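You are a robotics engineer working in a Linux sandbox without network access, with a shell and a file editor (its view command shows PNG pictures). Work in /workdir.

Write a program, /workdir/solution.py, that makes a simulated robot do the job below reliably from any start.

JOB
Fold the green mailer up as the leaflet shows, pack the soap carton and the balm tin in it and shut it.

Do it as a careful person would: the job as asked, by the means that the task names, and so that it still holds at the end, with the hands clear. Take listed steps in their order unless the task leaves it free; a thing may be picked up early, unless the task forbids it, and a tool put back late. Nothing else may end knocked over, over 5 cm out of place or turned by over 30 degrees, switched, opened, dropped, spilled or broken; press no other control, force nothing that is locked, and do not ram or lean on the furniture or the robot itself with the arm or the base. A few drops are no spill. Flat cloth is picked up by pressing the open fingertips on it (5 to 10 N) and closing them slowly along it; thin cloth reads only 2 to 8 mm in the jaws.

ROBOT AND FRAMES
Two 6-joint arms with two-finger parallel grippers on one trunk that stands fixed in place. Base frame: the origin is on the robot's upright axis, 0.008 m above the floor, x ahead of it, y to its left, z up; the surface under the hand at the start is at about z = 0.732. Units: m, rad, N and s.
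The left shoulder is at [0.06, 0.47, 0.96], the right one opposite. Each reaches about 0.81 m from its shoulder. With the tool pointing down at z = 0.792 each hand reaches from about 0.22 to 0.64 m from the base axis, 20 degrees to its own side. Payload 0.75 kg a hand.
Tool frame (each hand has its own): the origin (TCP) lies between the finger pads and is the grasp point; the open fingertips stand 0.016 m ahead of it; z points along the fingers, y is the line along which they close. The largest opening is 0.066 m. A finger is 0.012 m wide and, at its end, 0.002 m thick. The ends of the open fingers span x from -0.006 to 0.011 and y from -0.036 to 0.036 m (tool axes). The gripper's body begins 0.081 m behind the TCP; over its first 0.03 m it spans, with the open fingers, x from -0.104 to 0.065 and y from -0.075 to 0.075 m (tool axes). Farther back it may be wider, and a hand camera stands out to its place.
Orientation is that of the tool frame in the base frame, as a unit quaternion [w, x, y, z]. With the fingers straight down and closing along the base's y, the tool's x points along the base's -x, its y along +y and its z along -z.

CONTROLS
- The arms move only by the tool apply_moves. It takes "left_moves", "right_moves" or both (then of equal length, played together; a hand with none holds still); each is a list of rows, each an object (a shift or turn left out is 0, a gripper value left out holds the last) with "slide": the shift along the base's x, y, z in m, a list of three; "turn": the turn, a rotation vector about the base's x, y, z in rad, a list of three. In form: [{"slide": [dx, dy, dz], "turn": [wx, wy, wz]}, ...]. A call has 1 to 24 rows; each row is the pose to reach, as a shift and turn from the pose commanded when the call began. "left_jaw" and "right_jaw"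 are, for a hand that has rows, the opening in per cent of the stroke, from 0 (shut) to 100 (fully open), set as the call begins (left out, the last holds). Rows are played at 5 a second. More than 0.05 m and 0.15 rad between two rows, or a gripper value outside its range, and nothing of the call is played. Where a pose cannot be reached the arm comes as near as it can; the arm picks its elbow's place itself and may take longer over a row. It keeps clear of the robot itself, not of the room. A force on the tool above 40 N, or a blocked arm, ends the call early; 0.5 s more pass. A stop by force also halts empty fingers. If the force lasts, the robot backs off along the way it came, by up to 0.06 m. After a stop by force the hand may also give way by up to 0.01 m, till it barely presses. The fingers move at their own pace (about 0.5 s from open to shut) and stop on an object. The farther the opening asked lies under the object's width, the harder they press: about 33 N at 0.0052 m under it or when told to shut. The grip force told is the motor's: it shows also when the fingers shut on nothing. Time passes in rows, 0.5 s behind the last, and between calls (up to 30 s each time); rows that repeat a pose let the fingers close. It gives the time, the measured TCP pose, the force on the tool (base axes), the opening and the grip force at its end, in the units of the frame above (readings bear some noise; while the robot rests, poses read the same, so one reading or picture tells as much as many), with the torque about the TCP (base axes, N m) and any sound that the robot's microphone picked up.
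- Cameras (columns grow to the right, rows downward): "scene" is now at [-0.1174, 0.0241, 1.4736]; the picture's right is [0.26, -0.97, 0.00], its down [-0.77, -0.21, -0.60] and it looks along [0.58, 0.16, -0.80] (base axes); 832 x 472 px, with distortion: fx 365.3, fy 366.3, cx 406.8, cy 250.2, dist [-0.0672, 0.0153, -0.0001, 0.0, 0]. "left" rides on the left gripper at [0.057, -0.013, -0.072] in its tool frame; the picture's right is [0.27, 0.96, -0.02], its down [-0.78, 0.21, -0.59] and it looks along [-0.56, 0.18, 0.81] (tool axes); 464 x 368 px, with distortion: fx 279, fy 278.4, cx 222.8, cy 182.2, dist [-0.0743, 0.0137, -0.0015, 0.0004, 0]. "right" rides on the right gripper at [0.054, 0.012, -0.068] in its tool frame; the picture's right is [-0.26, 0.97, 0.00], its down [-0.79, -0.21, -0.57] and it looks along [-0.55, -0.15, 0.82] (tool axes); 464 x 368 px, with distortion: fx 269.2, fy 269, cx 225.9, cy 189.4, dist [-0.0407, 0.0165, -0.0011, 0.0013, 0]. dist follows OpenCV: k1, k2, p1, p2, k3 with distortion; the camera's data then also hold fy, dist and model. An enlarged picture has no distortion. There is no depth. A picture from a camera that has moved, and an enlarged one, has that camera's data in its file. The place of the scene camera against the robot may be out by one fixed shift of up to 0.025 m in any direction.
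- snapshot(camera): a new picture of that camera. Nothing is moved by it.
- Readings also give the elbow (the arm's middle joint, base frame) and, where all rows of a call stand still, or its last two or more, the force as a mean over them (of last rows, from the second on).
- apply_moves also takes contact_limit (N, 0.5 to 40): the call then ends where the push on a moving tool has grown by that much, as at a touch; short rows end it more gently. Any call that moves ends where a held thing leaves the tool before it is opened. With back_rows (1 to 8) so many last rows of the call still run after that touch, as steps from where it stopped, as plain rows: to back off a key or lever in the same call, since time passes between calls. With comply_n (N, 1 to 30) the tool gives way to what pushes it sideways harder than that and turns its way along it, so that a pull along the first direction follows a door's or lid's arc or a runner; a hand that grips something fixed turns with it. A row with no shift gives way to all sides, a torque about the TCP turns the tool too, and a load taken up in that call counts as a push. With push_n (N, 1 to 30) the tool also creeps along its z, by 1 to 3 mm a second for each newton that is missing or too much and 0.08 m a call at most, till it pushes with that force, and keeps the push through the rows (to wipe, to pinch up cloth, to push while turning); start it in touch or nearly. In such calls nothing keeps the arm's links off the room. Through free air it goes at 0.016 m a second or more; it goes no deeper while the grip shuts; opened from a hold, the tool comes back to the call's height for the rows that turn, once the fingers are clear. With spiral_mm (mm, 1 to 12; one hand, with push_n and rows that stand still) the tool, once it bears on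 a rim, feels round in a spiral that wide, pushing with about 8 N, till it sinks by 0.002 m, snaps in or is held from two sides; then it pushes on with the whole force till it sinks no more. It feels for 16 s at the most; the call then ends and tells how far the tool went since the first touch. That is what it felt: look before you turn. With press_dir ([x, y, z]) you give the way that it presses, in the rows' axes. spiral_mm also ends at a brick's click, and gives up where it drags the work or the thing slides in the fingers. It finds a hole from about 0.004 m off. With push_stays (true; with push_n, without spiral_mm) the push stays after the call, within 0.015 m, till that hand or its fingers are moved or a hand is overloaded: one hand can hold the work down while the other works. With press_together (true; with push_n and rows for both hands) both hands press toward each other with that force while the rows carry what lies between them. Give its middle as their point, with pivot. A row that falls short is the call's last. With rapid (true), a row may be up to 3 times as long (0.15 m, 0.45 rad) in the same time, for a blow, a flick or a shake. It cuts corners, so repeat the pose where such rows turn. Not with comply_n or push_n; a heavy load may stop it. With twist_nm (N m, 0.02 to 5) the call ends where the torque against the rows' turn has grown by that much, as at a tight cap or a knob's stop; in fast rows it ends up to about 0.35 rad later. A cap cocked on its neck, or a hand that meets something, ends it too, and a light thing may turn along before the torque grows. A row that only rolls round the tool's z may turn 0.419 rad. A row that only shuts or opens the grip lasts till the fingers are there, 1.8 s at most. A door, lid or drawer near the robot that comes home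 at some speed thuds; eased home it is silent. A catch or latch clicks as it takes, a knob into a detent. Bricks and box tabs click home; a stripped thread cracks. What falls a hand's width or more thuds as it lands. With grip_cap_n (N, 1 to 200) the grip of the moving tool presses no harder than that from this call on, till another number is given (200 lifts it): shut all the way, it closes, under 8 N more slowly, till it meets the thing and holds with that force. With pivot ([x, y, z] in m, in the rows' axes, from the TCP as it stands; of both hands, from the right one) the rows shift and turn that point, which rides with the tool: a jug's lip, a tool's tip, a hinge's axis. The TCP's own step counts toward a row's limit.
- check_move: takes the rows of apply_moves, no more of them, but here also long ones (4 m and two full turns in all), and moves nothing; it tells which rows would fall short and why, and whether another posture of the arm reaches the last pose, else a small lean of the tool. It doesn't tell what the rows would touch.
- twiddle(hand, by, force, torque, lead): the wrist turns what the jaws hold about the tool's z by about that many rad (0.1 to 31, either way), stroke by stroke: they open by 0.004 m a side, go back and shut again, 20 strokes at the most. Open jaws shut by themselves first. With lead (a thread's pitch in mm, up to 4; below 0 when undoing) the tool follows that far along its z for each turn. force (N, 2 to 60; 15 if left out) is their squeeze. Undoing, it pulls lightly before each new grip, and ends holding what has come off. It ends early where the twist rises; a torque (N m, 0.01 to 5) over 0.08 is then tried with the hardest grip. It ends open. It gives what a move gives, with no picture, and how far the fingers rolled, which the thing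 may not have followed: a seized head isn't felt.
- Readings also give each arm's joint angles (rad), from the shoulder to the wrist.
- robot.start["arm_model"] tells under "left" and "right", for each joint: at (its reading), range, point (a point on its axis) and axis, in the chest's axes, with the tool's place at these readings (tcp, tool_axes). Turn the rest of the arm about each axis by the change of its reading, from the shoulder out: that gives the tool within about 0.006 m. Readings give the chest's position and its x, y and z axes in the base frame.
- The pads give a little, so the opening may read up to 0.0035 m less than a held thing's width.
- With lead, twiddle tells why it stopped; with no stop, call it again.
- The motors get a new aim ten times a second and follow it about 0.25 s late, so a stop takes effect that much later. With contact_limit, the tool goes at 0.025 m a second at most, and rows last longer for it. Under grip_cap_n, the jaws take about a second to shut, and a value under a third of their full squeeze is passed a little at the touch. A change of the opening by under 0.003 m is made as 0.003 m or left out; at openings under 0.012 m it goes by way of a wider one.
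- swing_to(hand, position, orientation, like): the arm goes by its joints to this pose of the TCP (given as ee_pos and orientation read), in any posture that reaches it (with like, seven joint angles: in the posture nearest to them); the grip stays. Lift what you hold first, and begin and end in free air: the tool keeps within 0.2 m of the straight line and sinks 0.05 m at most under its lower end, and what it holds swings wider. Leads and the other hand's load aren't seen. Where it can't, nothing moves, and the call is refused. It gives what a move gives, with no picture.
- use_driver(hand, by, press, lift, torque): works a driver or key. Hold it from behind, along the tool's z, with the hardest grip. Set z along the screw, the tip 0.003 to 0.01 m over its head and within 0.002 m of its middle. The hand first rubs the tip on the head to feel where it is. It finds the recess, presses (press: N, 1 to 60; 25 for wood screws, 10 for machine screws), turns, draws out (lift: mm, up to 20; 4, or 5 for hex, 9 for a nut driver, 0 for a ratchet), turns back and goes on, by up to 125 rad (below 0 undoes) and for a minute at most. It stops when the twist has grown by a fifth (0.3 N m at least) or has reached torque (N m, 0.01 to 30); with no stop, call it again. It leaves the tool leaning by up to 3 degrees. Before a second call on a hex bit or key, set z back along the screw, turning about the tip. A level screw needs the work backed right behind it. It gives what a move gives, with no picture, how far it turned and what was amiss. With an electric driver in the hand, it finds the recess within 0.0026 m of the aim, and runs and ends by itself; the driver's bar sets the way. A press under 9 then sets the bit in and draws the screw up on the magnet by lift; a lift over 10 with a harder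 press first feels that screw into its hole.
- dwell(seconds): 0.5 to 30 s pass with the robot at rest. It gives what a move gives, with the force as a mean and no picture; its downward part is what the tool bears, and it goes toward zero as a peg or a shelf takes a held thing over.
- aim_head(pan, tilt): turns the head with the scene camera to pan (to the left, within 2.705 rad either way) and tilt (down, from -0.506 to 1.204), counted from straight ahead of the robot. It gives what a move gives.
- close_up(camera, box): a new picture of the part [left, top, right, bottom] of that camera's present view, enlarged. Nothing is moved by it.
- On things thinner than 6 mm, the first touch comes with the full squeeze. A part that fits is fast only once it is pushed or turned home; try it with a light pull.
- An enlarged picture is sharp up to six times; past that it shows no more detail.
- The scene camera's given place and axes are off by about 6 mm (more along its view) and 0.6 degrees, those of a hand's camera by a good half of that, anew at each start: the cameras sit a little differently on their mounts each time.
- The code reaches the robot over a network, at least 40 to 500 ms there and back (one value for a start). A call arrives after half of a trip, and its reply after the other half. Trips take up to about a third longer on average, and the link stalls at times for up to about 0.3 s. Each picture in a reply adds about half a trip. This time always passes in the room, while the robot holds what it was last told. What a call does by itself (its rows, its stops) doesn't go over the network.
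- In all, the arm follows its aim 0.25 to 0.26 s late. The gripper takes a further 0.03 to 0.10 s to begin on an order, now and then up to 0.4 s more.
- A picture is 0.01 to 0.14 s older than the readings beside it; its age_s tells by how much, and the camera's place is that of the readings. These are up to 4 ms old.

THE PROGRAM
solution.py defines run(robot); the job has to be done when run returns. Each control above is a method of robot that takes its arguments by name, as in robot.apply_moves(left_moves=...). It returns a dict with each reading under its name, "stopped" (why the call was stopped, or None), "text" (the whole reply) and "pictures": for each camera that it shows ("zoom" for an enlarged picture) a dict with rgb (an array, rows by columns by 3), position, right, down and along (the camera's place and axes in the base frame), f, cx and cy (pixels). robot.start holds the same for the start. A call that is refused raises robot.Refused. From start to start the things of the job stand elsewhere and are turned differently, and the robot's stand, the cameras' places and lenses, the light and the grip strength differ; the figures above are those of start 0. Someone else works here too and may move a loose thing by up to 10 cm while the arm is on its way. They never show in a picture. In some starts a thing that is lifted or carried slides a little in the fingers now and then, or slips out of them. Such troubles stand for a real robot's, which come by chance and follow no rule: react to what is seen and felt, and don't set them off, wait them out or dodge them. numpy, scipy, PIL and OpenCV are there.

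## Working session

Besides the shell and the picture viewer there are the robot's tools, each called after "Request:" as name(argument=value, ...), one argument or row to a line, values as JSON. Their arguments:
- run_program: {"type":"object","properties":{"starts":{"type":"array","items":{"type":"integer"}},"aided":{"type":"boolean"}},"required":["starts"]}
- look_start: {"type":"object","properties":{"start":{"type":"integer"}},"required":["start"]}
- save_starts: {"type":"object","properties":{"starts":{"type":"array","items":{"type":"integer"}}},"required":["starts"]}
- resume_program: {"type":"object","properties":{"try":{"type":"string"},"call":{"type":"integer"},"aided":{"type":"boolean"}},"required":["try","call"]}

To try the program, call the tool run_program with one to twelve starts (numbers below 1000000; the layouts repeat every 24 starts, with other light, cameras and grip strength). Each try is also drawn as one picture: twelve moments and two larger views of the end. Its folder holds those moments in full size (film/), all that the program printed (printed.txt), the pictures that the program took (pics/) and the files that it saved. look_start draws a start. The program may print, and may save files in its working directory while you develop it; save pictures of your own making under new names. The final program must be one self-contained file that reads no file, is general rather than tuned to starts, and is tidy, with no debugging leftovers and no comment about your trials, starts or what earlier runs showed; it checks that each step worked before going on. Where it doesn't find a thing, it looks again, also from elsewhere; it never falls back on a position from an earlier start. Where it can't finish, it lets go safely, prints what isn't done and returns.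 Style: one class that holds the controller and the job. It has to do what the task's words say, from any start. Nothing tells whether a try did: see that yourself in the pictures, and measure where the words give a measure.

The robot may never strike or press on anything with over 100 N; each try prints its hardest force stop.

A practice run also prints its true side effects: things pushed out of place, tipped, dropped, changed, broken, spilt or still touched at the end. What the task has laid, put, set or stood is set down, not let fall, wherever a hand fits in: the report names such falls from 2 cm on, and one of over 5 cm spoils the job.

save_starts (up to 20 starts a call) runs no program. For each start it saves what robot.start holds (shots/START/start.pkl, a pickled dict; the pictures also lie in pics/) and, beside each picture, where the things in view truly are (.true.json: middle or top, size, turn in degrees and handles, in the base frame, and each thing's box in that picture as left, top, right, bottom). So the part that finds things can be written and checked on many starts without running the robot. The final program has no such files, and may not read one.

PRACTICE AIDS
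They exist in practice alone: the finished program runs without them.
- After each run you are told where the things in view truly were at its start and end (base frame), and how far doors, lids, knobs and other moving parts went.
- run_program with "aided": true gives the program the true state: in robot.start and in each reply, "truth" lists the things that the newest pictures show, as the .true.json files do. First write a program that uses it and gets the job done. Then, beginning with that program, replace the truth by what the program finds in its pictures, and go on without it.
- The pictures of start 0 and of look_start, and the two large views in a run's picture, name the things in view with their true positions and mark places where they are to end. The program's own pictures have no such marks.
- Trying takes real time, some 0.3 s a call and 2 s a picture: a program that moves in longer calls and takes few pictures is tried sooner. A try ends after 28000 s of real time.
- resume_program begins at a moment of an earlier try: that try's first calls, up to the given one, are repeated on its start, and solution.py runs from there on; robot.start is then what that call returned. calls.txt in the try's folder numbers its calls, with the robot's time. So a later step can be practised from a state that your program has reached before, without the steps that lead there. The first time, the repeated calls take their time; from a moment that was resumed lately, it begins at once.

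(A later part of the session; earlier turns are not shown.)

View /workdir/tmp/m.png

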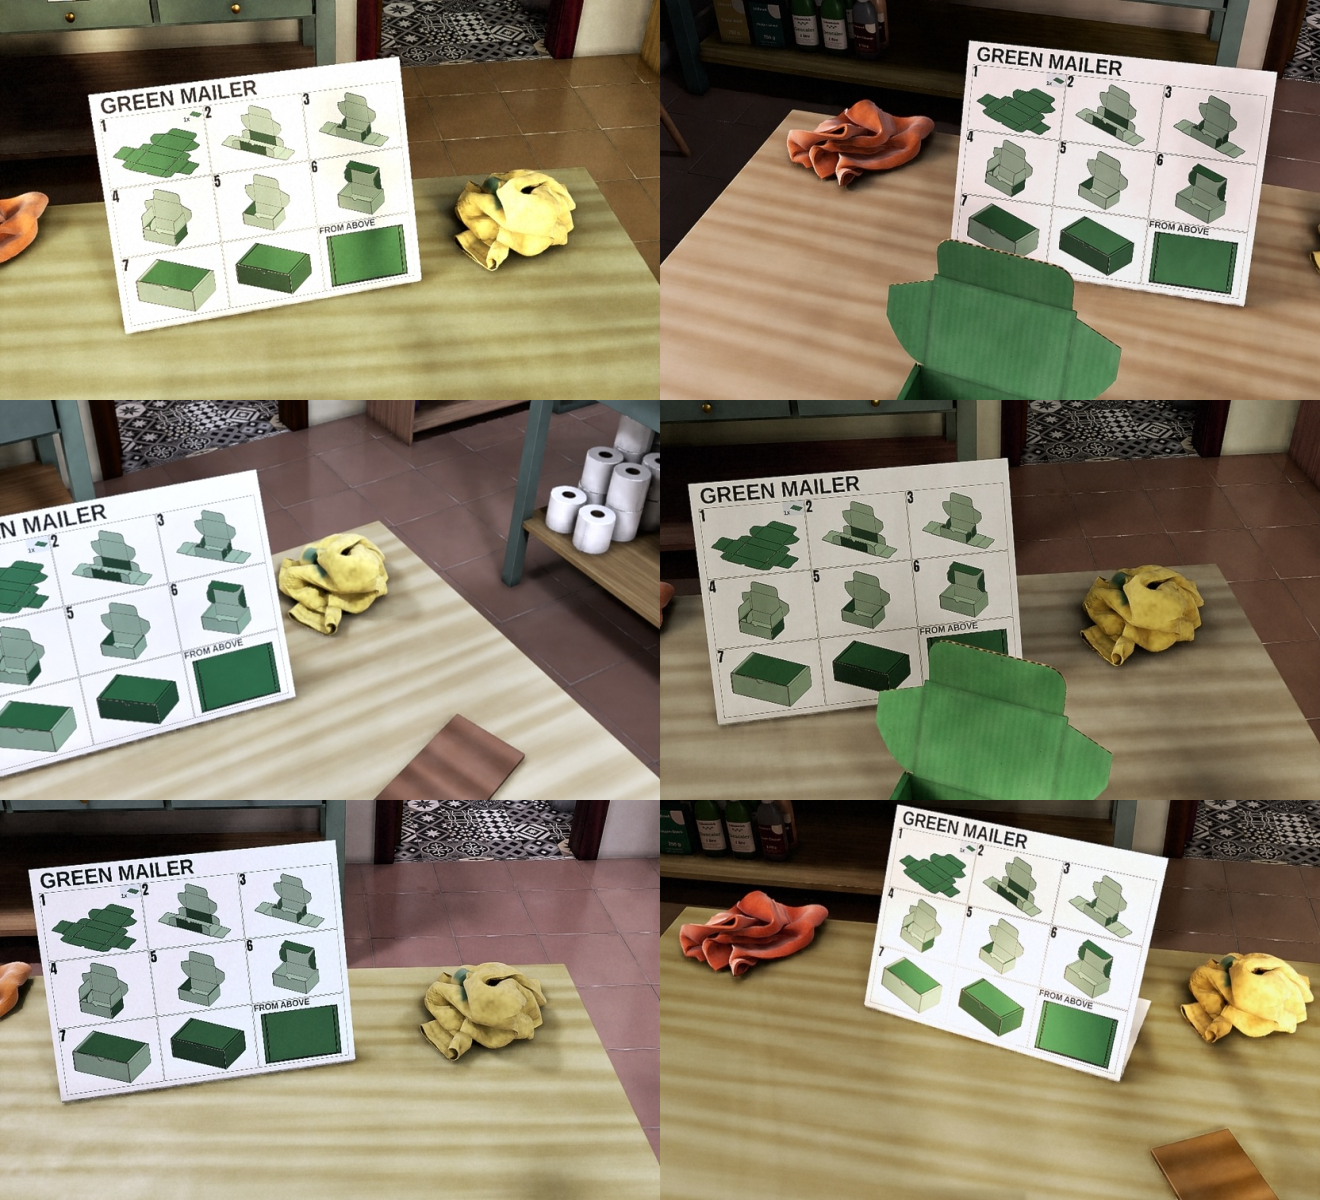

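```bash
cd /workdir; wc -l src/*.py; cat mk; cat src/a_model.py
```

```text
  325 src/a_model.py
  308 src/b_core.py
  353 src/c_job.py
  211 src/d_job.py
  134 src/z_dev.py
 1331 total
#!/bin/bash
# mk JOB [RUN MARK]
cd /workdir
cat src/a_model.py src/b_core.py src/c_job.py src/d_job.py src/z_dev.py jobs/$1.py > solution.py
if [ -n "$2" ]; then d=runs/${2/_/_start}; echo "SAVED='$(cat $d/mark_$3.txt)'" >> solution.py; echo "$(basename $d) call $(grep "===== $3\$" $d/log.txt | tail -1| cut -d' ' -f1)"; else echo "SAVED=None" >> solution.py; fi
echo "FROM='$3'" >> solution.py
python3 -m py_compile solution.py; rm -rf __pycache__
"""Folds the green mailer, packs the soap carton and the balm tin in it and shuts it.

Lengths are in mm. The mailer's own axes: X to its right, Y toward its lid, Z up, from the middle of its base.
"""
import re
from functools import partial
from itertools import product

import cv2
import numpy as np
from scipy.spatial.transform import Rotation

rad = np.radians
X, Y, Z = np.eye(3)
SIDE = {'left': -1, 'right': 1}
OTHER = {'left': 'right', 'right': 'left'}
OUTWARD = {'front': -Y, 'back': Y}
FOOT = {wall: 56.5 * out + 1.5 * Z for wall, out in OUTWARD.items()}
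LID_HINGE = 56.5 * Y + 64.6 * Z
LOCKED = {'front ear': 90, 'back ear': 90, 'outer': 90, 'top': 81, 'inner': 99}
SOAP, TIN = 'soap carton', 'balm tin'
BERTH = {SOAP: -30 * X, TIN: 31 * X}
NEAR = 290, 238, -84
WORKPLACE = {'left': (365, 228, -95), 'right': (362, 185, -90)}

SHOULDER = {'left': np.array([60., 470, 960]), 'right': np.array([60., -470, 960])}
DECK = 170, 833
UPPER_ARM, FOREARM, HAND = np.array([59.55, 0, 300]), 300., 199.8
TOOL_AXES = np.array([[0., 0, 1], [0, 1, 0], [-1, 0, 0]])
JOINT_LOW = np.array([-3.0, -1.78, .3, -3.0, .2, -3.0])
JOINT_HIGH = np.array([3.0, 1.19, 3.05, 3.0, 2.15, 3.0])
STICTION = np.array([2, 11, 7.5, 2.5, 3.6, 3.5]) / 1e3
SAG = np.array([0, 30, 36, 38, 20, 0]) / 1e6
STIFFNESS = np.array([120, 265, 250, 130, 170, 20]) * 1e3
DOWNWARD = np.c_[-X, Y, -Z]
STROKE, EMPTY = 66., .8
FINGERTIP = np.array([4., 0, 16])
FINGER_EDGES = np.array([[(14.4, 13.3, -9), (9.1, 3.1, 16)], [(8.1, .2, 16), (.6, .2, 16)], [(-.4, .2, 16), (-9.4, 2.7, -9)]])
HULL = np.array([((-5, 12), (-30, 30), (0, 16)), ((-12, 15), (-40, 40), (-34, 0)), ((-25, 27), (-60, 60), (-74, -34)),
                 ((-25, 20), (-75, 75), (-99, -74)), ((45, 65), (-22, 22), (-92, -72)),
                 ((-108, -62), (-23, 23), (-144, -99)), ((-62, 25), (-35, 35), (-224, -97))], float)
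HULL_POINTS = np.array([point for box in HULL for point in product(*(np.linspace(a, b, 2 + int(b - a) // 40) for a, b in box))])

# Parts of the estimated state: the mailer's place and turn, its creases, and the errors of cameras and arms.
POSE, FOLDS, SCENE = np.arange(4), np.arange(4, 20), np.arange(20, 26)
MOUNT = {'left': np.arange(26, 32), 'right': np.arange(32, 38)}
ARM = {'left': np.arange(38, 60), 'right': np.arange(60, 82)}


def require(condition, trouble):
    if not condition:
        raise RuntimeError(trouble)


def rot(vector):
    return cv2.Rodrigues(np.array(vector, float))[0]


def rotvec(matrix):
    return Rotation.from_matrix(matrix).as_rotvec()


def unit(v):
    return v / np.linalg.norm(v, axis=-1, keepdims=True)


def toward(a, b, degrees):
    """The direction a turned toward the direction b."""
    return a * np.cos(rad(degrees)) + b * np.sin(rad(degrees))


def behind(pose, distance):
    """The pose drawn back along the fingers."""
    return pose[0] - distance * pose[1][:, 2], pose[1], 0 * Z


def forward(hand, q):
    """Place and axes of the TCP at the joint angles q, and the Jacobian."""
    R, p, axes, points = np.eye(3), SHOULDER[hand], [], []
    for angle, axis, link in zip(q - [0, 0, np.pi / 2, 0, 0, 0], (Z, Y, Y, X, Y, X),
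                                 (0 * X, UPPER_ARM, FOREARM * X, 0 * X, 0 * X, HAND * X)):
        axes.append(R @ axis)
        points.append(p)
        R = R @ rot(axis * angle)
        p = p + R @ link
    return p, R @ TOOL_AXES, np.c_[np.cross(axes, p - points), axes].T


def inverse(hand, p, R):
    wrist = p - R[:, 2] * HAND - SHOULDER[hand]
    span, upper, bend = np.linalg.norm(wrist), np.linalg.norm(UPPER_ARM), np.arctan2(UPPER_ARM[0], UPPER_ARM[2])
    pan = np.arctan2(wrist[1], wrist[0])
    lift = np.arccos(wrist[2] / span) - bend - np.arccos(min(1, (upper ** 2 + span ** 2 - FOREARM ** 2) / (2 * upper * span)))
    elbow = bend + np.arccos(min(1, (span ** 2 - upper ** 2 - FOREARM ** 2) / (2 * upper * FOREARM)))
    M = (rot(Z * pan) @ rot(Y * (lift + elbow - np.pi / 2))).T @ R @ TOOL_AXES.T
    return np.array([pan, lift, elbow, np.arctan2(M[1, 0], -M[2, 0]), np.arccos(np.clip(M[0, 0], -1, 1)),
                     np.arctan2(M[0, 1], M[0, 2])])


def slack(q):
    """How far the joints stay from their ends."""
    return np.minimum(q - JOINT_LOW, JOINT_HIGH - q).min()


def error_modes(hand, p, R):
    """How the tool shifts and turns with local play, joint offsets, sag and the arm's seat on the trunk."""
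    J = forward(hand, inverse(hand, p, R))[2]
    seat = np.eye(6)
    seat[:3, 3:] = np.cross(np.eye(3), p - SHOULDER[hand]).T
    return np.c_[np.diag([1.5] * 3 + [.005] * 3), J * [.015, .015, .015, .04, .03, .04],
                 (J * J[2])[:, 1:5] * 2e-5, seat * ([4] * 3 + [.012] * 3)]


def die_cut():
    """The panels of the flat blank: parent, a point on the crease, the crease's axis, outline."""
    def whole(half):
        return half + [(-x, y) for x, y in half[::-1] if x]
    panels = {
        'base': (None, (0, 0), X, whole([(93.2, -58), (93.2, 58)])),
        'front': ('base', (0, -56.5), -X, whole(
            [(0, -109), (5.5, -110.5), (9.5, -114.5), (11, -120), (91.5, -120), (91.5, -56.5)])),
        'back': ('base', (0, 56.5), X, whole([(91.5, 56.5), (91.5, 119.8)])),
        'lid': ('back', (0, 119.6), X, whole([(83.3, 119.6), (83.3, 229.5)])),
        'tuck': ('lid', (0, 229.5), X, whole([(78, 229.5), (78, 262), (76.3, 271), (71.2, 279.2), (63, 284.3), (54, 286)]))}
    ear = [(90, 59), (139, 59), (143.8, 63.5), (143.8, 101.5), (119, 115.5), (90, 117.3)]
    wing = [(81.8, 122), (91, 124), (104, 130), (116, 140), (127, 153.5), (137, 168), (137, 203.5), (81.8, 222.9)]
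    for side, s in SIDE.items():
        for name, parent, crease, outline in (
                ('front ear', 'front', 90, [(x, -y) for x, y in ear[::-1]]),
                ('back ear', 'back', 90, ear),
                ('wing', 'lid', 81.8, wing),
                ('outer', 'base', 93.2, [(93.2, -58.2), (157.7, -58.2), (157.7, 58.2), (93.2, 58.2)]),
                ('top', side + ' outer', 156.2, [(156.2, -54), (163.1, -54), (163.1, 54), (156.2, 54)]),
                ('inner', side + ' top', 163.1, [(163.1, -54), (225.7, -51), (225.7, 51), (163.1, 54)])):
            panels[f'{side} {name}'] = (parent, (s * crease, 0), -s * Y, [(s * x, y) for x, y in outline[::s]])
    return {name: (parent, np.array([*point, 0.]), axis, np.array(outline, float))
            for name, (parent, point, axis, outline) in panels.items()}


def rim_samples(step=6):
    """Points along the panels' outlines: their panel, place and direction, and whether they lie on a cut edge."""
    rows = []
    for k, (name, (_, _, _, outline)) in enumerate(PANELS.items()):
        creases = [panel[1:3] for other, panel in PANELS.items() if panel[0] and name in (other, panel[0])]
        corners = np.c_[outline, np.zeros(len(outline))]
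        for a, b in zip(corners, np.roll(corners, -1, 0)):
            n = int(np.linalg.norm(b - a) / step + .3)
            cut = all(np.abs(np.cross([a - point, b - point], axis)).max() > 2 for point, axis in creases)
            rows += [(k, *(a + (b - a) * (i + .5) / n), *unit(b - a), cut) for i in range(n)]
    rows = np.array(rows)
    return rows[:, 0].astype(int), rows[:, 1:4], rows[:, 4:7], rows[:, 7] > 0


PANELS = die_cut()
NAMES = list(PANELS)
CREASE = dict(zip(NAMES[1:], FOLDS))
RIM_PANEL, RIM, RIM_ALONG, RIM_CUT = rim_samples()
CORNERS = np.array([np.pad(panel[3], ((0, 12 - len(panel[3])), (0, 0)), 'edge') for panel in PANELS.values()])
STENCIL = np.array([cv2.fillPoly(np.zeros((700, 700), np.uint8), [np.int32((panel[3] + 350) * 16)], 1, shift=4)
                    for panel in PANELS.values()], bool)


def panel_frames(pose, folds):
    """For each panel the turn and shift that take it from the flat blank to where it is."""
    frames = {'base': (rot(Z * rad(pose[3])), pose[:3] + 1.5 * Z)}
    for name, angle in zip(CREASE, folds):
        parent, point, axis, _ = PANELS[name]
        R, t = frames[parent]
        turned = R @ rot(axis * rad(angle))
        frames[name] = turned, t + (R - turned) @ point
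    return [np.array(part) for part in zip(*frames.values())]


def cast(frames, eye, rays):
    """The panel that each ray meets first, or -1."""
    R, t = frames
    start = np.einsum('kj,kji->ki', eye - t, R)[:, None]
    way = rays @ R
    depth = -start[..., 2] / (way[..., 2] + 1e-12)
    spot = np.clip(start + depth[..., None] * way + 350.5, 0, 699).astype(int)
    hit = STENCIL[np.arange(len(R))[:, None], spot[..., 1], spot[..., 0]] & (depth > 0)
    return np.where(hit.any(0), np.where(hit, depth, np.inf).argmin(0), -1)


def project(pic, points):
    """Pixels of points given in the camera's axes."""
    x, y = (points[..., i] / np.maximum(points[..., 2], 1) for i in (0, 1))
    k1, k2, p1, p2, _ = pic.get('dist', [0] * 5)
    r = x * x + y * y
    s = 1 + k1 * r + k2 * r * r
    x, y = x * s + 2 * p1 * x * y + p2 * (r + 2 * x * x), y * s + p1 * (r + 2 * y * y) + 2 * p2 * x * y
    pixels = np.stack([pic['f'] * x + pic['cx'], pic.get('fy', pic['f']) * y + pic['cy']], -1)
    return np.where(r[..., None] < 3, pixels, -1e3)


def unproject(pic, pixels):
    lens = np.array([[pic['f'], 0, pic['cx']], [0, pic.get('fy', pic['f']), pic['cy']], [0, 0, 1]])
    flat = cv2.undistortPoints(np.array(pixels, float).reshape(-1, 1, 2), lens, np.array(pic.get('dist', [0] * 5), float))
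    return np.c_[flat[:, 0], np.ones(len(flat))]


def sample(image, pixels):
    pixels = pixels.astype(np.float32)
    return cv2.remap(image, pixels[..., 0], pixels[..., 1], cv2.INTER_LINEAR)


def blur(image, sigma):
    return cv2.GaussianBlur(image.astype(np.float32), (2 * int(2.5 * sigma) + 1,) * 2, sigma)


def smooth(pic):
    return blur(pic['rgb'], .8)


def card_score(rgb):
    """1 on green card, -1 on anything else that is bright, 0 on the dark robot."""
    red, green, blue = np.moveaxis(rgb, -1, 0)
    return np.where((green > 1.12 * red + 4) & (green > blue + 3), 1, np.where(rgb.max(-1) > 90, -1, 0)).astype(np.float32)


def peak(score, slope, steps):
    """Where along each row the slope is steepest among the places that the score allows."""
    best = np.clip(score.argmax(1), 1, len(steps) - 2)
    a, b, c = (slope[np.arange(len(best)), best + i] for i in (-1, 0, 1))
    return steps[best] + (steps[1] - steps[0]) * np.clip((a - c) / (2 * np.minimum(a - 2 * b + c, -1e-6)), -1, 1)


def rim_points(frames, eye, which=slice(None)):
    """Points of the panels' outlines on the faces turned to the eye, and which faces these are."""
    R, t = (part[RIM_PANEL[which]] for part in frames)
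    points = np.einsum('nij,nj->ni', R, RIM[which]) + t
    face = np.sign(((eye - points) * R[:, :, 2]).sum(1))[:, None]
    return points + 1.5 * R[:, :, 2] * face, face


def rim_in_view(pic, frames, eye, axes):
    """The rim samples that the camera sees: their numbers, pixels, and the outline's outward normal per mm of rim."""
    points, face = rim_points(frames, eye)
    R = frames[0][RIM_PANEL]
    along = np.einsum('nij,nj->ni', R, RIM_ALONG)
    pixels = project(pic, (points - eye) @ axes)
    normal = (project(pic, (points + along - eye) @ axes) - pixels)[:, ::-1] * [-1, 1] * face
    inside = points - 1.5 * R[:, :, 2] * face + 3 * np.cross(R[:, :, 2], along)
    k = np.flatnonzero((pixels > 4).all(1) & (pixels + 5 < pic['rgb'].shape[1::-1]).all(1)
                       & ((points - eye) @ axes[:, 2] > 30) & (cast(frames, eye, inside - eye) == RIM_PANEL))
    return k, pixels[k], normal[k]


def likeness(pic, eye, axes):
    """A function that scores a state of the mailer by the green that it covers and the lines that it explains."""
    shrink = min(1, 600 / pic['f'])
    rgb = cv2.resize(smooth(pic), None, fx=shrink, fy=shrink, interpolation=cv2.INTER_AREA)
    card, light = card_score(rgb), np.log(rgb + 15)
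    redness, square = light[..., 0] - light[..., 1], np.ones((5, 5))
    lines = sum((across + 1j * down) ** 2 for down, across in map(np.gradient, (redness, .5 * light[..., 1])))
    lines *= cv2.dilate(np.float32(card > 0), square) / (np.abs(lines) + .05 ** 2)
    lines = blur(lines.real, 1.3) + 1j * blur(lines.imag, 1.3)
    around = cv2.morphologyEx(redness, cv2.MORPH_OPEN, square)
    cuts = blur(np.clip(5 * (redness - around) - .4, 0, 1) * (around < -.15) - .12 * cv2.erode(np.float32(card > 0), square), 1.8)

    def score(state):
        R, t = frames = panel_frames(state[POSE], state[FOLDS])
        covered, crowd = np.zeros((2, *card.shape), np.float32)
        for outline in project(pic, (np.einsum('kij,knj->kni', R[:, :, :2], CORNERS) + t[:, None] - eye) @ axes):
            cv2.fillPoly(covered, [np.int32(outline * shrink * 16)], 1, shift=4)
        k, pixels, normal = rim_in_view(pic, frames, eye, axes)
        (u, v), normal = np.int32(pixels * shrink + .5).T, 6 * shrink * normal @ [1, -1j]
        length = np.abs(normal)
        np.add.at(crowd, (v, u), length)
        evidence = 7 * (lines[v, u] * normal ** 2 / length).real + 14 * cuts[v, u] * RIM_CUT[k] * length
        return (card * covered).sum() + (evidence / np.maximum(1, 6 * blur(crowd, 2.5)[v, u])).sum()
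    return score


def find_edges(pic, frames, eye, axes, reach):
    """Rim samples where the green is seen to end, with that pixel and the outline's normal there."""
    k, pixels, normal = rim_in_view(pic, frames, eye, axes)
    if not len(k):
        return k, pixels, normal
    scale = np.maximum(1, pic['f'] / ((rim_points(frames, eye, k)[0] - eye) @ axes[:, 2]))[:, None]
    normal = unit(normal)
    within, beyond = (cast(frames, eye, unproject(pic, pixels + gap * scale * normal) @ axes.T) for gap in (-3, 4.5))
    steps = np.arange(-reach - 5, reach + 5.1, .5)
    rgb = sample(smooth(pic), pixels[:, None] + steps[:, None] * normal[:, None])
    green, card = rgb[..., 1] - rgb[..., 0], card_score(rgb)
    drop = green[:, 8:-12] - green[:, 12:-8]
    ends = (card[:, 4:-16] > 0) & ((card[:, 14:-6] < 0) | (card[:, 20:] < 0))
    score = np.where(ends, drop, 0) * (1 - .3 * np.abs(steps[10:-10]) / reach)
    seen = pixels + peak(score, drop, steps[10:-10])[:, None] * normal
    good = (score.max(1) > 8) & (within == RIM_PANEL[k]) & (RIM_CUT[k] | (beyond < 0))
    return k[good], seen[good], (normal / scale)[good]



def label_shapes(name):
    """The white parts of an item's top, a pixel to the mm, in several sizes and turns."""
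    y, x = np.mgrid[-52:53, -52:53]
    if name == TIN:
        return [(np.clip(radius - np.hypot(x, y), 0, 1), np.arange(0, 360, 20)) for radius in range(17, 26)]
    shapes = []
    for turn, size in product(range(0, 180, 3), (.93, 1.02)):
        along, across = np.abs(toward(x, y, turn)), np.abs(toward(y, -x, turn))
        inside = np.minimum(40 * size - along, 7.5 * size - np.abs(across - 18 * size))
        shapes.append((np.clip(inside, 0, 1), [turn, turn + 180]))
    return shapes


def match_label(rgb, name):
    """Where a top view best shows the outline of an item's label: the score, the pixel and the item's possible turns."""
    slope = np.gradient(np.log(blur(rgb.min(2), 1) + 25)) * (cv2.erode(rgb.max(2), np.ones((9, 9))) > 0)
    slope /= np.hypot(*slope) + .025
    inward = -np.gradient(slope[0], axis=0) - np.gradient(slope[1], axis=1)
    purple = np.pad(np.log(blur(rgb, 2) + 25) @ [0, -1, 1], 52)
    slope, found = np.pad(slope[0] + 1j * slope[1], 52), []
    for shape, turns in label_shapes(name):
        u, v = cv2.minMaxLoc(cv2.filter2D(inward, -1, shape))[3]
        window, rim = np.s_[v:v + 105, u:u + 105], np.dstack(np.gradient(blur(shape, 1))) @ [1, -1j]
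        agreement = slope[window] * rim
        score = (np.abs(agreement) * np.exp(-8 * np.angle(agreement) ** 2)).sum() / np.abs(rim).sum()
        if name == SOAP and purple[window][42:63, 42:63].max() < np.average(purple[window], weights=shape) + .05:
            score *= .7
        found.append((score, (u, v), turns))
    return max(found, key=lambda match: match[0])
```

```bash
cd /workdir; cat src/b_core.py
```

```text
class MailerPacker:
    """Keeps one estimate of the mailer and of the robot's own errors, and works from it."""

    def __init__(self, robot):
        self.robot = robot
        self.reading = robot.start
        self.state = np.zeros(82)
        self.state[POSE] = 0, 0, 732, 0
        self.cov = np.diag(np.r_[100, 100, 15, 30, [.1] * 16, [15] * 3, [.012] * 3,
                                 ([2.5, 2.5, 3.5] + [.005] * 3) * 2, [1] * 44] ** 2.)
        self.scene = robot.start['pictures']['scene']
        self.doubt, self.loose, self.holds, self.clicks = np.zeros(82), set(), {}, 0
        self.goal, self.command, self.joints, self.drift = {}, {}, {}, {}
        self.trim = {hand: np.zeros(6) for hand in SIDE}
        self.resume(SIDE)

    # Estimate

    def read_pose(self, hand):
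        return (np.array(self.reading[hand + '_ee_pos']) * 1000,
                Rotation.from_quat(np.roll(self.reading[hand + '_orientation'], -1)).as_matrix())

    def true_pose(self, hand):
        p, R = self.read_pose(hand)
        error = error_modes(hand, p, R) @ self.state[ARM[hand]]
        return p + error[:3], rot(error[3:]) @ R

    def lag(self, hand):
        return np.linalg.norm(self.true_pose(hand)[0] - self.goal[hand][0])

    def opening(self, hand):
        return self.reading[hand + '_gripper_width'] * 1000

    def fold(self, name):
        return self.state[CREASE[name]]

    def box_axes(self):
        return rot(Z * rad(self.state[3]))

    def world(self, point):
        return self.state[:3] + self.box_axes() @ point

    def local(self, point):
        return (point - self.state[:3]) @ self.box_axes()

    def outline(self):
        return rim_points(panel_frames(self.state[POSE], self.state[FOLDS]), Z)[0]

    def panel(self, name, point, state=None):
        """Where a point of the flat blank now is in the mailer's frame, and its panel's axes."""
        R, t = (part[NAMES.index(name)] for part in panel_frames(np.zeros(4), (self.state if state is None else state)[FOLDS]))
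        return R @ point + t, R

    def view(self, camera, pic):
        """A picture, its camera's place and axes as a function of the state, and the parts of the state in that."""
        eye, axes = np.array(pic['position']) * 1000, np.c_[pic['right'], pic['down'], pic['along']]
        if camera == 'scene':
            return pic, lambda x: (eye + x[SCENE[:3]], rot(x[SCENE[3:]]) @ axes), SCENE
        p, R = self.read_pose(camera)
        modes = error_modes(camera, p, R)

        def place(x):
            error, mount = modes @ x[ARM[camera]], x[MOUNT[camera]]
            tool = rot(error[3:]) @ R
            return p + error[:3] + tool @ ((eye - p) @ R + mount[:3]), tool @ rot(mount[3:]) @ R.T @ axes
        return pic, place, np.r_[MOUNT[camera], ARM[camera]]

    def picture(self, camera):
        return self.view(camera, self.robot.snapshot(camera=camera)['pictures'][camera])

    def close_up(self, points, margin):
        eye, axes = self.view('scene', self.scene)[1](self.state)
        pixels = project(self.scene, (points - eye) @ axes)
        size = self.scene['rgb'].shape[1::-1]
        box = np.r_[np.clip(pixels.min(0) - margin, 0, size), np.clip(pixels.max(0) + margin, 0, size)]
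        return self.view('scene', self.robot.close_up(camera='scene', box=box.astype(int).tolist())['pictures']['zoom'])

    def update(self, match, parts, reaches):
        """Robust iterated Kalman update; match(reach) seeks edges and gives their misfit as a function of the state."""
        prior, known = self.state.copy(), np.linalg.inv(self.cov)
        for reach in reaches:
            misfit = match(reach)
            start, r = self.state.copy(), misfit(self.state)
            J = np.zeros((len(r), len(start)))
            for i in parts:
                J[:, i] = (misfit(start + 1e-5 * np.eye(len(start))[i]) - r) / 1e-5
            for scale in np.linspace(reach / 3, reach / 6, 5):
                weight = 1 / (1 + ((r + J @ (self.state - start)) / scale) ** 2) / (reach / 3) ** 2
                total = known + (J.T * weight) @ J
                self.state = start - np.linalg.solve(total, (J.T * weight) @ r + known @ (start - prior))
        self.cov = np.linalg.inv(total)
        return np.abs(misfit(self.state)) < 1.2

    def fit_fingers(self, hand, pic):
        """Finds how the hand's camera sits on its mount from the open fingers' outlines."""
        p, R = self.read_pose(hand)
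        eye, axes = (np.array(pic['position']) * 1000 - p) @ R, R.T @ np.c_[pic['right'], pic['down'], pic['along']]
        edges = FINGER_EDGES + Y * self.opening(hand) / 2
        edges = np.r_[edges, edges[:, ::-1] * [1, -1, 1]]
        along = np.repeat(edges[:, 1] - edges[:, 0], 8, 0)
        points = np.repeat(edges[:, 0], 8, 0) + along * np.tile(np.linspace(.12, .88, 8), len(edges))[:, None]

        def pixels(x, points):
            return project(pic, (points - eye - x[MOUNT[hand][:3]]) @ rot(x[MOUNT[hand][3:]]) @ axes)

        def match(reach):
            at = pixels(self.state, points)
            normal = unit((pixels(self.state, points + .01 * along) - at)[:, ::-1] * [-1, 1])
            steps = np.arange(-reach - 1, reach + 1.1, .5)
            light = sample(smooth(pic).max(2), at[:, None] + steps[:, None] * normal[:, None])
            rise = light[:, 4:] - light[:, :-4]
            seen = at + peak(rise / (40 + np.minimum.accumulate(light[:, ::-1], 1)[:, :3:-1]), rise, steps[2:-2])[:, None] * normal
            return lambda x: ((pixels(x, points) - seen) * normal).sum(1)
        return self.update(match, MOUNT[hand], (25, 20, 10, 5, 3)).mean() > .7

    def fit_mailer(self, view, reaches):
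        """Fits the state to the mailer's edges in a picture, unless too few of them agree."""
        pic, place, parts = view

        def match(reach):
            k, seen, normal = find_edges(pic, panel_frames(self.state[POSE], self.state[FOLDS]), *place(self.state), reach)

            def misfit(x):
                eye, axes = place(x)
                points = rim_points(panel_frames(x[POSE], x[FOLDS]), eye, k)[0]
                return ((project(pic, (points - eye) @ axes) - seen) * normal).sum(1)
            return misfit
        before = self.state, self.cov
        fits = self.update(match, [*POSE, *self.loose, *parts], reaches)
        if fits.sum() < max(25, .55 * len(fits)):
            self.state, self.cov = before
            return False
        return True

    def seek_mailer(self, spread):
        """Searches the table for the place where the mailer, folded as it is, covers the most green."""
        pic, place, _ = view = self.picture('scene')
        eye, axes = place(self.state)
        score = card_score(smooth(pic))
        R, t = panel_frames(np.zeros(4), self.state[FOLDS])
        k, y, x = np.nonzero(STENCIL[:, 14::16, 14::16])
        points = np.einsum('nij,nj->ni', R[k], np.c_[x * 16 - 336, y * 16 - 336, 0 * k]) + t[k]
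        turns = self.state[3] + np.arange(-spread, spread + 1, 8)
        spots = np.array([(x, y, self.state[2]) for x in range(150, 620, 12) for y in range(-250, 480, 12)])
        sums = np.array([sample(score, project(pic, (spots[:, None] + points @ rot(Z * rad(turn)).T - eye) @ axes)).sum(1)
                         for turn in turns])
        turn, spot = np.unravel_index(sums.argmax(), sums.shape)
        self.state[POSE] = *spots[spot], turns[turn]
        self.cov[POSE, POSE] += np.square([30, 30, 0, 15])
        self.fit_mailer(view, (12, 8, 5, 3))
        self.look()

    def scan_mailer(self, view):
        """Tries each uncertain part of the state over its range and keeps what best explains the picture."""
        picture, expected = likeness(view[0], *view[1](self.state)), self.state.copy()
        parts = np.flatnonzero(self.doubt)

        def score(x):
            return picture(x) - 40 * np.square((x - expected)[parts] / self.doubt[parts]).sum()

        def climb(x):
            for which, wide in ((parts[:3], True), (parts, True), (parts[:3], False), (parts, True), (parts, False)):
                for i in which:
                    step = 2 if i == POSE[3] else 4
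                    tries = np.tile(x, (61 if wide else 5, 1))
                    tries[:, i] += step * (np.arange(-30, 31) if wide else np.arange(-2, 3) / 3)
                    x = max(tries[np.abs(tries[:, i] - expected[i]) < 3 * self.doubt[i]], key=score)
            return x
        self.state = climb(expected)
        if picture(expected) < .9 * picture(self.state):
            self.state = max([self.state] + [climb(expected + lean * np.minimum(self.doubt, 12)) for lean in (-1, 1)], key=score)

    def expect(self, folds, doubt=10):
        """Notes what a step should have done to the creases; those beyond doubt are locked."""
        for name, angle in folds.items():
            self.state[CREASE[name]], self.doubt[CREASE[name]] = angle, doubt
            (self.loose.add if doubt else self.loose.discard)(CREASE[name])

    def look(self, hand=None, reach=20):
        """Finds the mailer anew with the scene camera, and then how a hand stands to it."""
        expected = self.state
        self.doubt[POSE] = 13, 13, 0, 4
        for i in self.loose:
            self.doubt[i] = max(self.doubt[i], 8)
        for _ in range(5):
            before = self.state[POSE]
            view = self.close_up(self.outline(), 25)
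            self.scan_mailer(view)
            if (np.abs(self.state[POSE] - before) <= 2 * self.doubt[POSE]).all():
                break
        self.cov += np.diag(np.minimum(self.doubt, 5) ** 2)
        if not self.fit_mailer(view, (5, 4, 3)):
            self.state = expected
            raise RuntimeError('the mailer is not where it should be')
        self.doubt[:] = 0
        if hand:
            self.cov[ARM[hand][:6], ARM[hand][:6]] += .3 ** 2
            self.fit_mailer(self.picture(hand), np.geomspace(reach, 3, 6).round())

    # Motion

    def at(self, point, pointing, closing, finger=0., force=(0, 0, 0)):
        """The pose that puts the fingertips (or the one at tool y = finger) at a point of the mailer's frame."""
        z = unit(pointing)
        y = unit(closing - z * (z @ closing))
        R = self.box_axes() @ np.c_[np.cross(y, z), y, z]
        return self.world(point) - R @ (FINGERTIP + finger * Y), R, self.box_axes() @ force

    def posture(self, hand, p, R):
        """The joint readings at which the tool truly has this pose."""
        error = np.zeros(6)
        for _ in range(2):
            error = error_modes(hand, p - error[:3], rot(-error[3:]) @ R) @ self.state[ARM[hand]]
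        return inverse(hand, p - error[:3], rot(-error[3:]) @ R)

    def order(self, hand, p, R, force):
        """The command that brings the soft joints to this pose and presses there with this force."""
        q = self.posture(hand, p, R)
        J = forward(hand, q)[2]
        q = q + self.trim[hand] + force @ J[:3] / STIFFNESS
        self.drift[hand] = np.clip(self.drift[hand] + (q - self.joints[hand]) / .003, -1, 1)
        self.joints[hand] = q
        return forward(hand, np.clip(q + STICTION * self.drift[hand] + SAG * J[2], -JOINT_HIGH, JOINT_HIGH))[:2]

    def resume(self, hands):
        """Takes up these hands where they stand."""
        for hand in hands:
            self.goal[hand] = *self.true_pose(hand), np.zeros(3)
            self.joints[hand], self.drift[hand] = inverse(hand, *self.read_pose(hand)) + self.trim[hand], np.zeros(6)
            self.command[hand] = self.order(hand, *self.goal[hand])
        for _ in range(3):
            if all(map(self.anchor, SIDE)):
                break

    def anchor(self, hand):
        """Gives an arm its command outright, as any stop resets it; tells whether that went without a new stop."""
        p, R = self.command[hand]
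        try:
            self.reading = self.robot.swing_to(
                hand=hand, position=(p / 1000).tolist(), like=self.reading[hand + '_joint angles'],
                orientation=np.roll(Rotation.from_matrix(R).as_quat(), 1).tolist())
        except self.robot.Refused:
            self.command[hand] = self.read_pose(hand)
            return True
        return not self.reading['stopped']

    def move(self, ways, speed=120., jaws=None, **options):
        """Takes each hand through its poses, in step with the other."""
        rows = [{hand: self.goal[hand] for hand in ways}]
        for poses in zip(*ways.values()):
            legs = {hand: (start, (p - start[0], rotvec(R @ start[1].T), force - start[2]))
                    for (hand, start), (p, R, force) in zip(rows[-1].items(), poses)}
            n = 1 + int(5 * max((np.linalg.norm(leg, axis=1) / [speed, min(.6, speed / 120), 25]).max() for _, leg in legs.values()))
            rows += [{hand: (p + s * shift, rot(s * turn) @ R, force + s * push)
                      for hand, ((p, R, force), (shift, turn, push)) in legs.items()} for s in np.arange(1, n + 1) / n]
        del rows[0]
        while rows:
            for hand in ways:
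                (p0, R0), orders = self.command[hand], [self.order(hand, *row[hand]) for row in rows[:24]]
                options[hand + '_moves'] = [{'slide': ((p - p0) / 1000).tolist(), 'turn': rotvec(R @ R0.T).tolist()}
                                            for p, R in orders]
                self.command[hand], self.goal[hand] = orders[-1], rows[:24][-1][hand]
                if jaws is not None:
                    options[hand + '_jaw'] = 100 * jaws / STROKE
            try:
                self.reading = self.robot.apply_moves(**options)
                self.clicks += ''.join(re.findall('heard.*', self.reading['text'])).count('click')
                stop = self.reading['stopped'] or ''.join(re.findall('.*out of reach', self.reading['text']))
            except self.robot.Refused as refusal:
                stop = str(refusal)
            if stop:
                self.resume(ways)
                require('left the tool' in stop, stop)
                rest = rows[int(re.search(r'row (\d+)', stop)[1]) - 1:]
                return self.move({hand: [row[hand] for row in rest] for hand in ways}, speed=speed, **options)
            del rows[:24]

    def go(self, hand, *way, **options):
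        self.move({hand: way or [self.goal[hand]]}, **options)

    def settle(self, hand, *way, **options):
        """Moves through free air and trims out what the joints lag behind."""
        self.go(hand, *way, **options)
        self.trim[hand] += .8 * (self.posture(hand, *self.goal[hand][:2]) - inverse(hand, *self.read_pose(hand)))

    def room(self, hand, poses):
        """How far the hand at each of these poses stays from the mailer and from the other hand."""
        p, R, _ = self.goal[OTHER[hand]]
        things = np.r_[self.outline()[::2], HULL_POINTS @ R.T + p]
        points = np.array([(things - p) @ R for p, R, _ in poses])[:, :, None]
        return np.linalg.norm(points - np.clip(points, HULL[..., 0], HULL[..., 1]), axis=3).min((1, 2))

    def swing(self, hand, pose, **options):
        """Goes to a pose by the joints, rising first and sinking last where something is in the way."""
        def joints(rises):
            ends = [inverse(hand, p + rise * Z, R) for (p, R, _), rise in zip([self.goal[hand]] * 2 + [pose] * 2, (0, *rises, 0))]
            return np.vstack([np.linspace(a, b, int(np.abs(b - a).max() / .08 + .9), False) for a, b in zip(ends, ends[1:])] + ends[3:])

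        def cost(rises):
            way = joints(rises)
            lack = np.maximum(0, 25 - self.room(hand, [forward(hand, q) for q in way]))
            return lack @ lack + sum(rises) - 1e6 * min(0, slack(way))
        way = joints(min(product((0, 60, 130), repeat=2), key=cost))
        self.settle(hand, *[(*forward(hand, q)[:2], 0 * Z) for q in way], speed=160, **options)

    def shifted(self, hand, shift):
        return self.goal[hand][0] + self.box_axes() @ shift, self.goal[hand][1], 0 * Z
```

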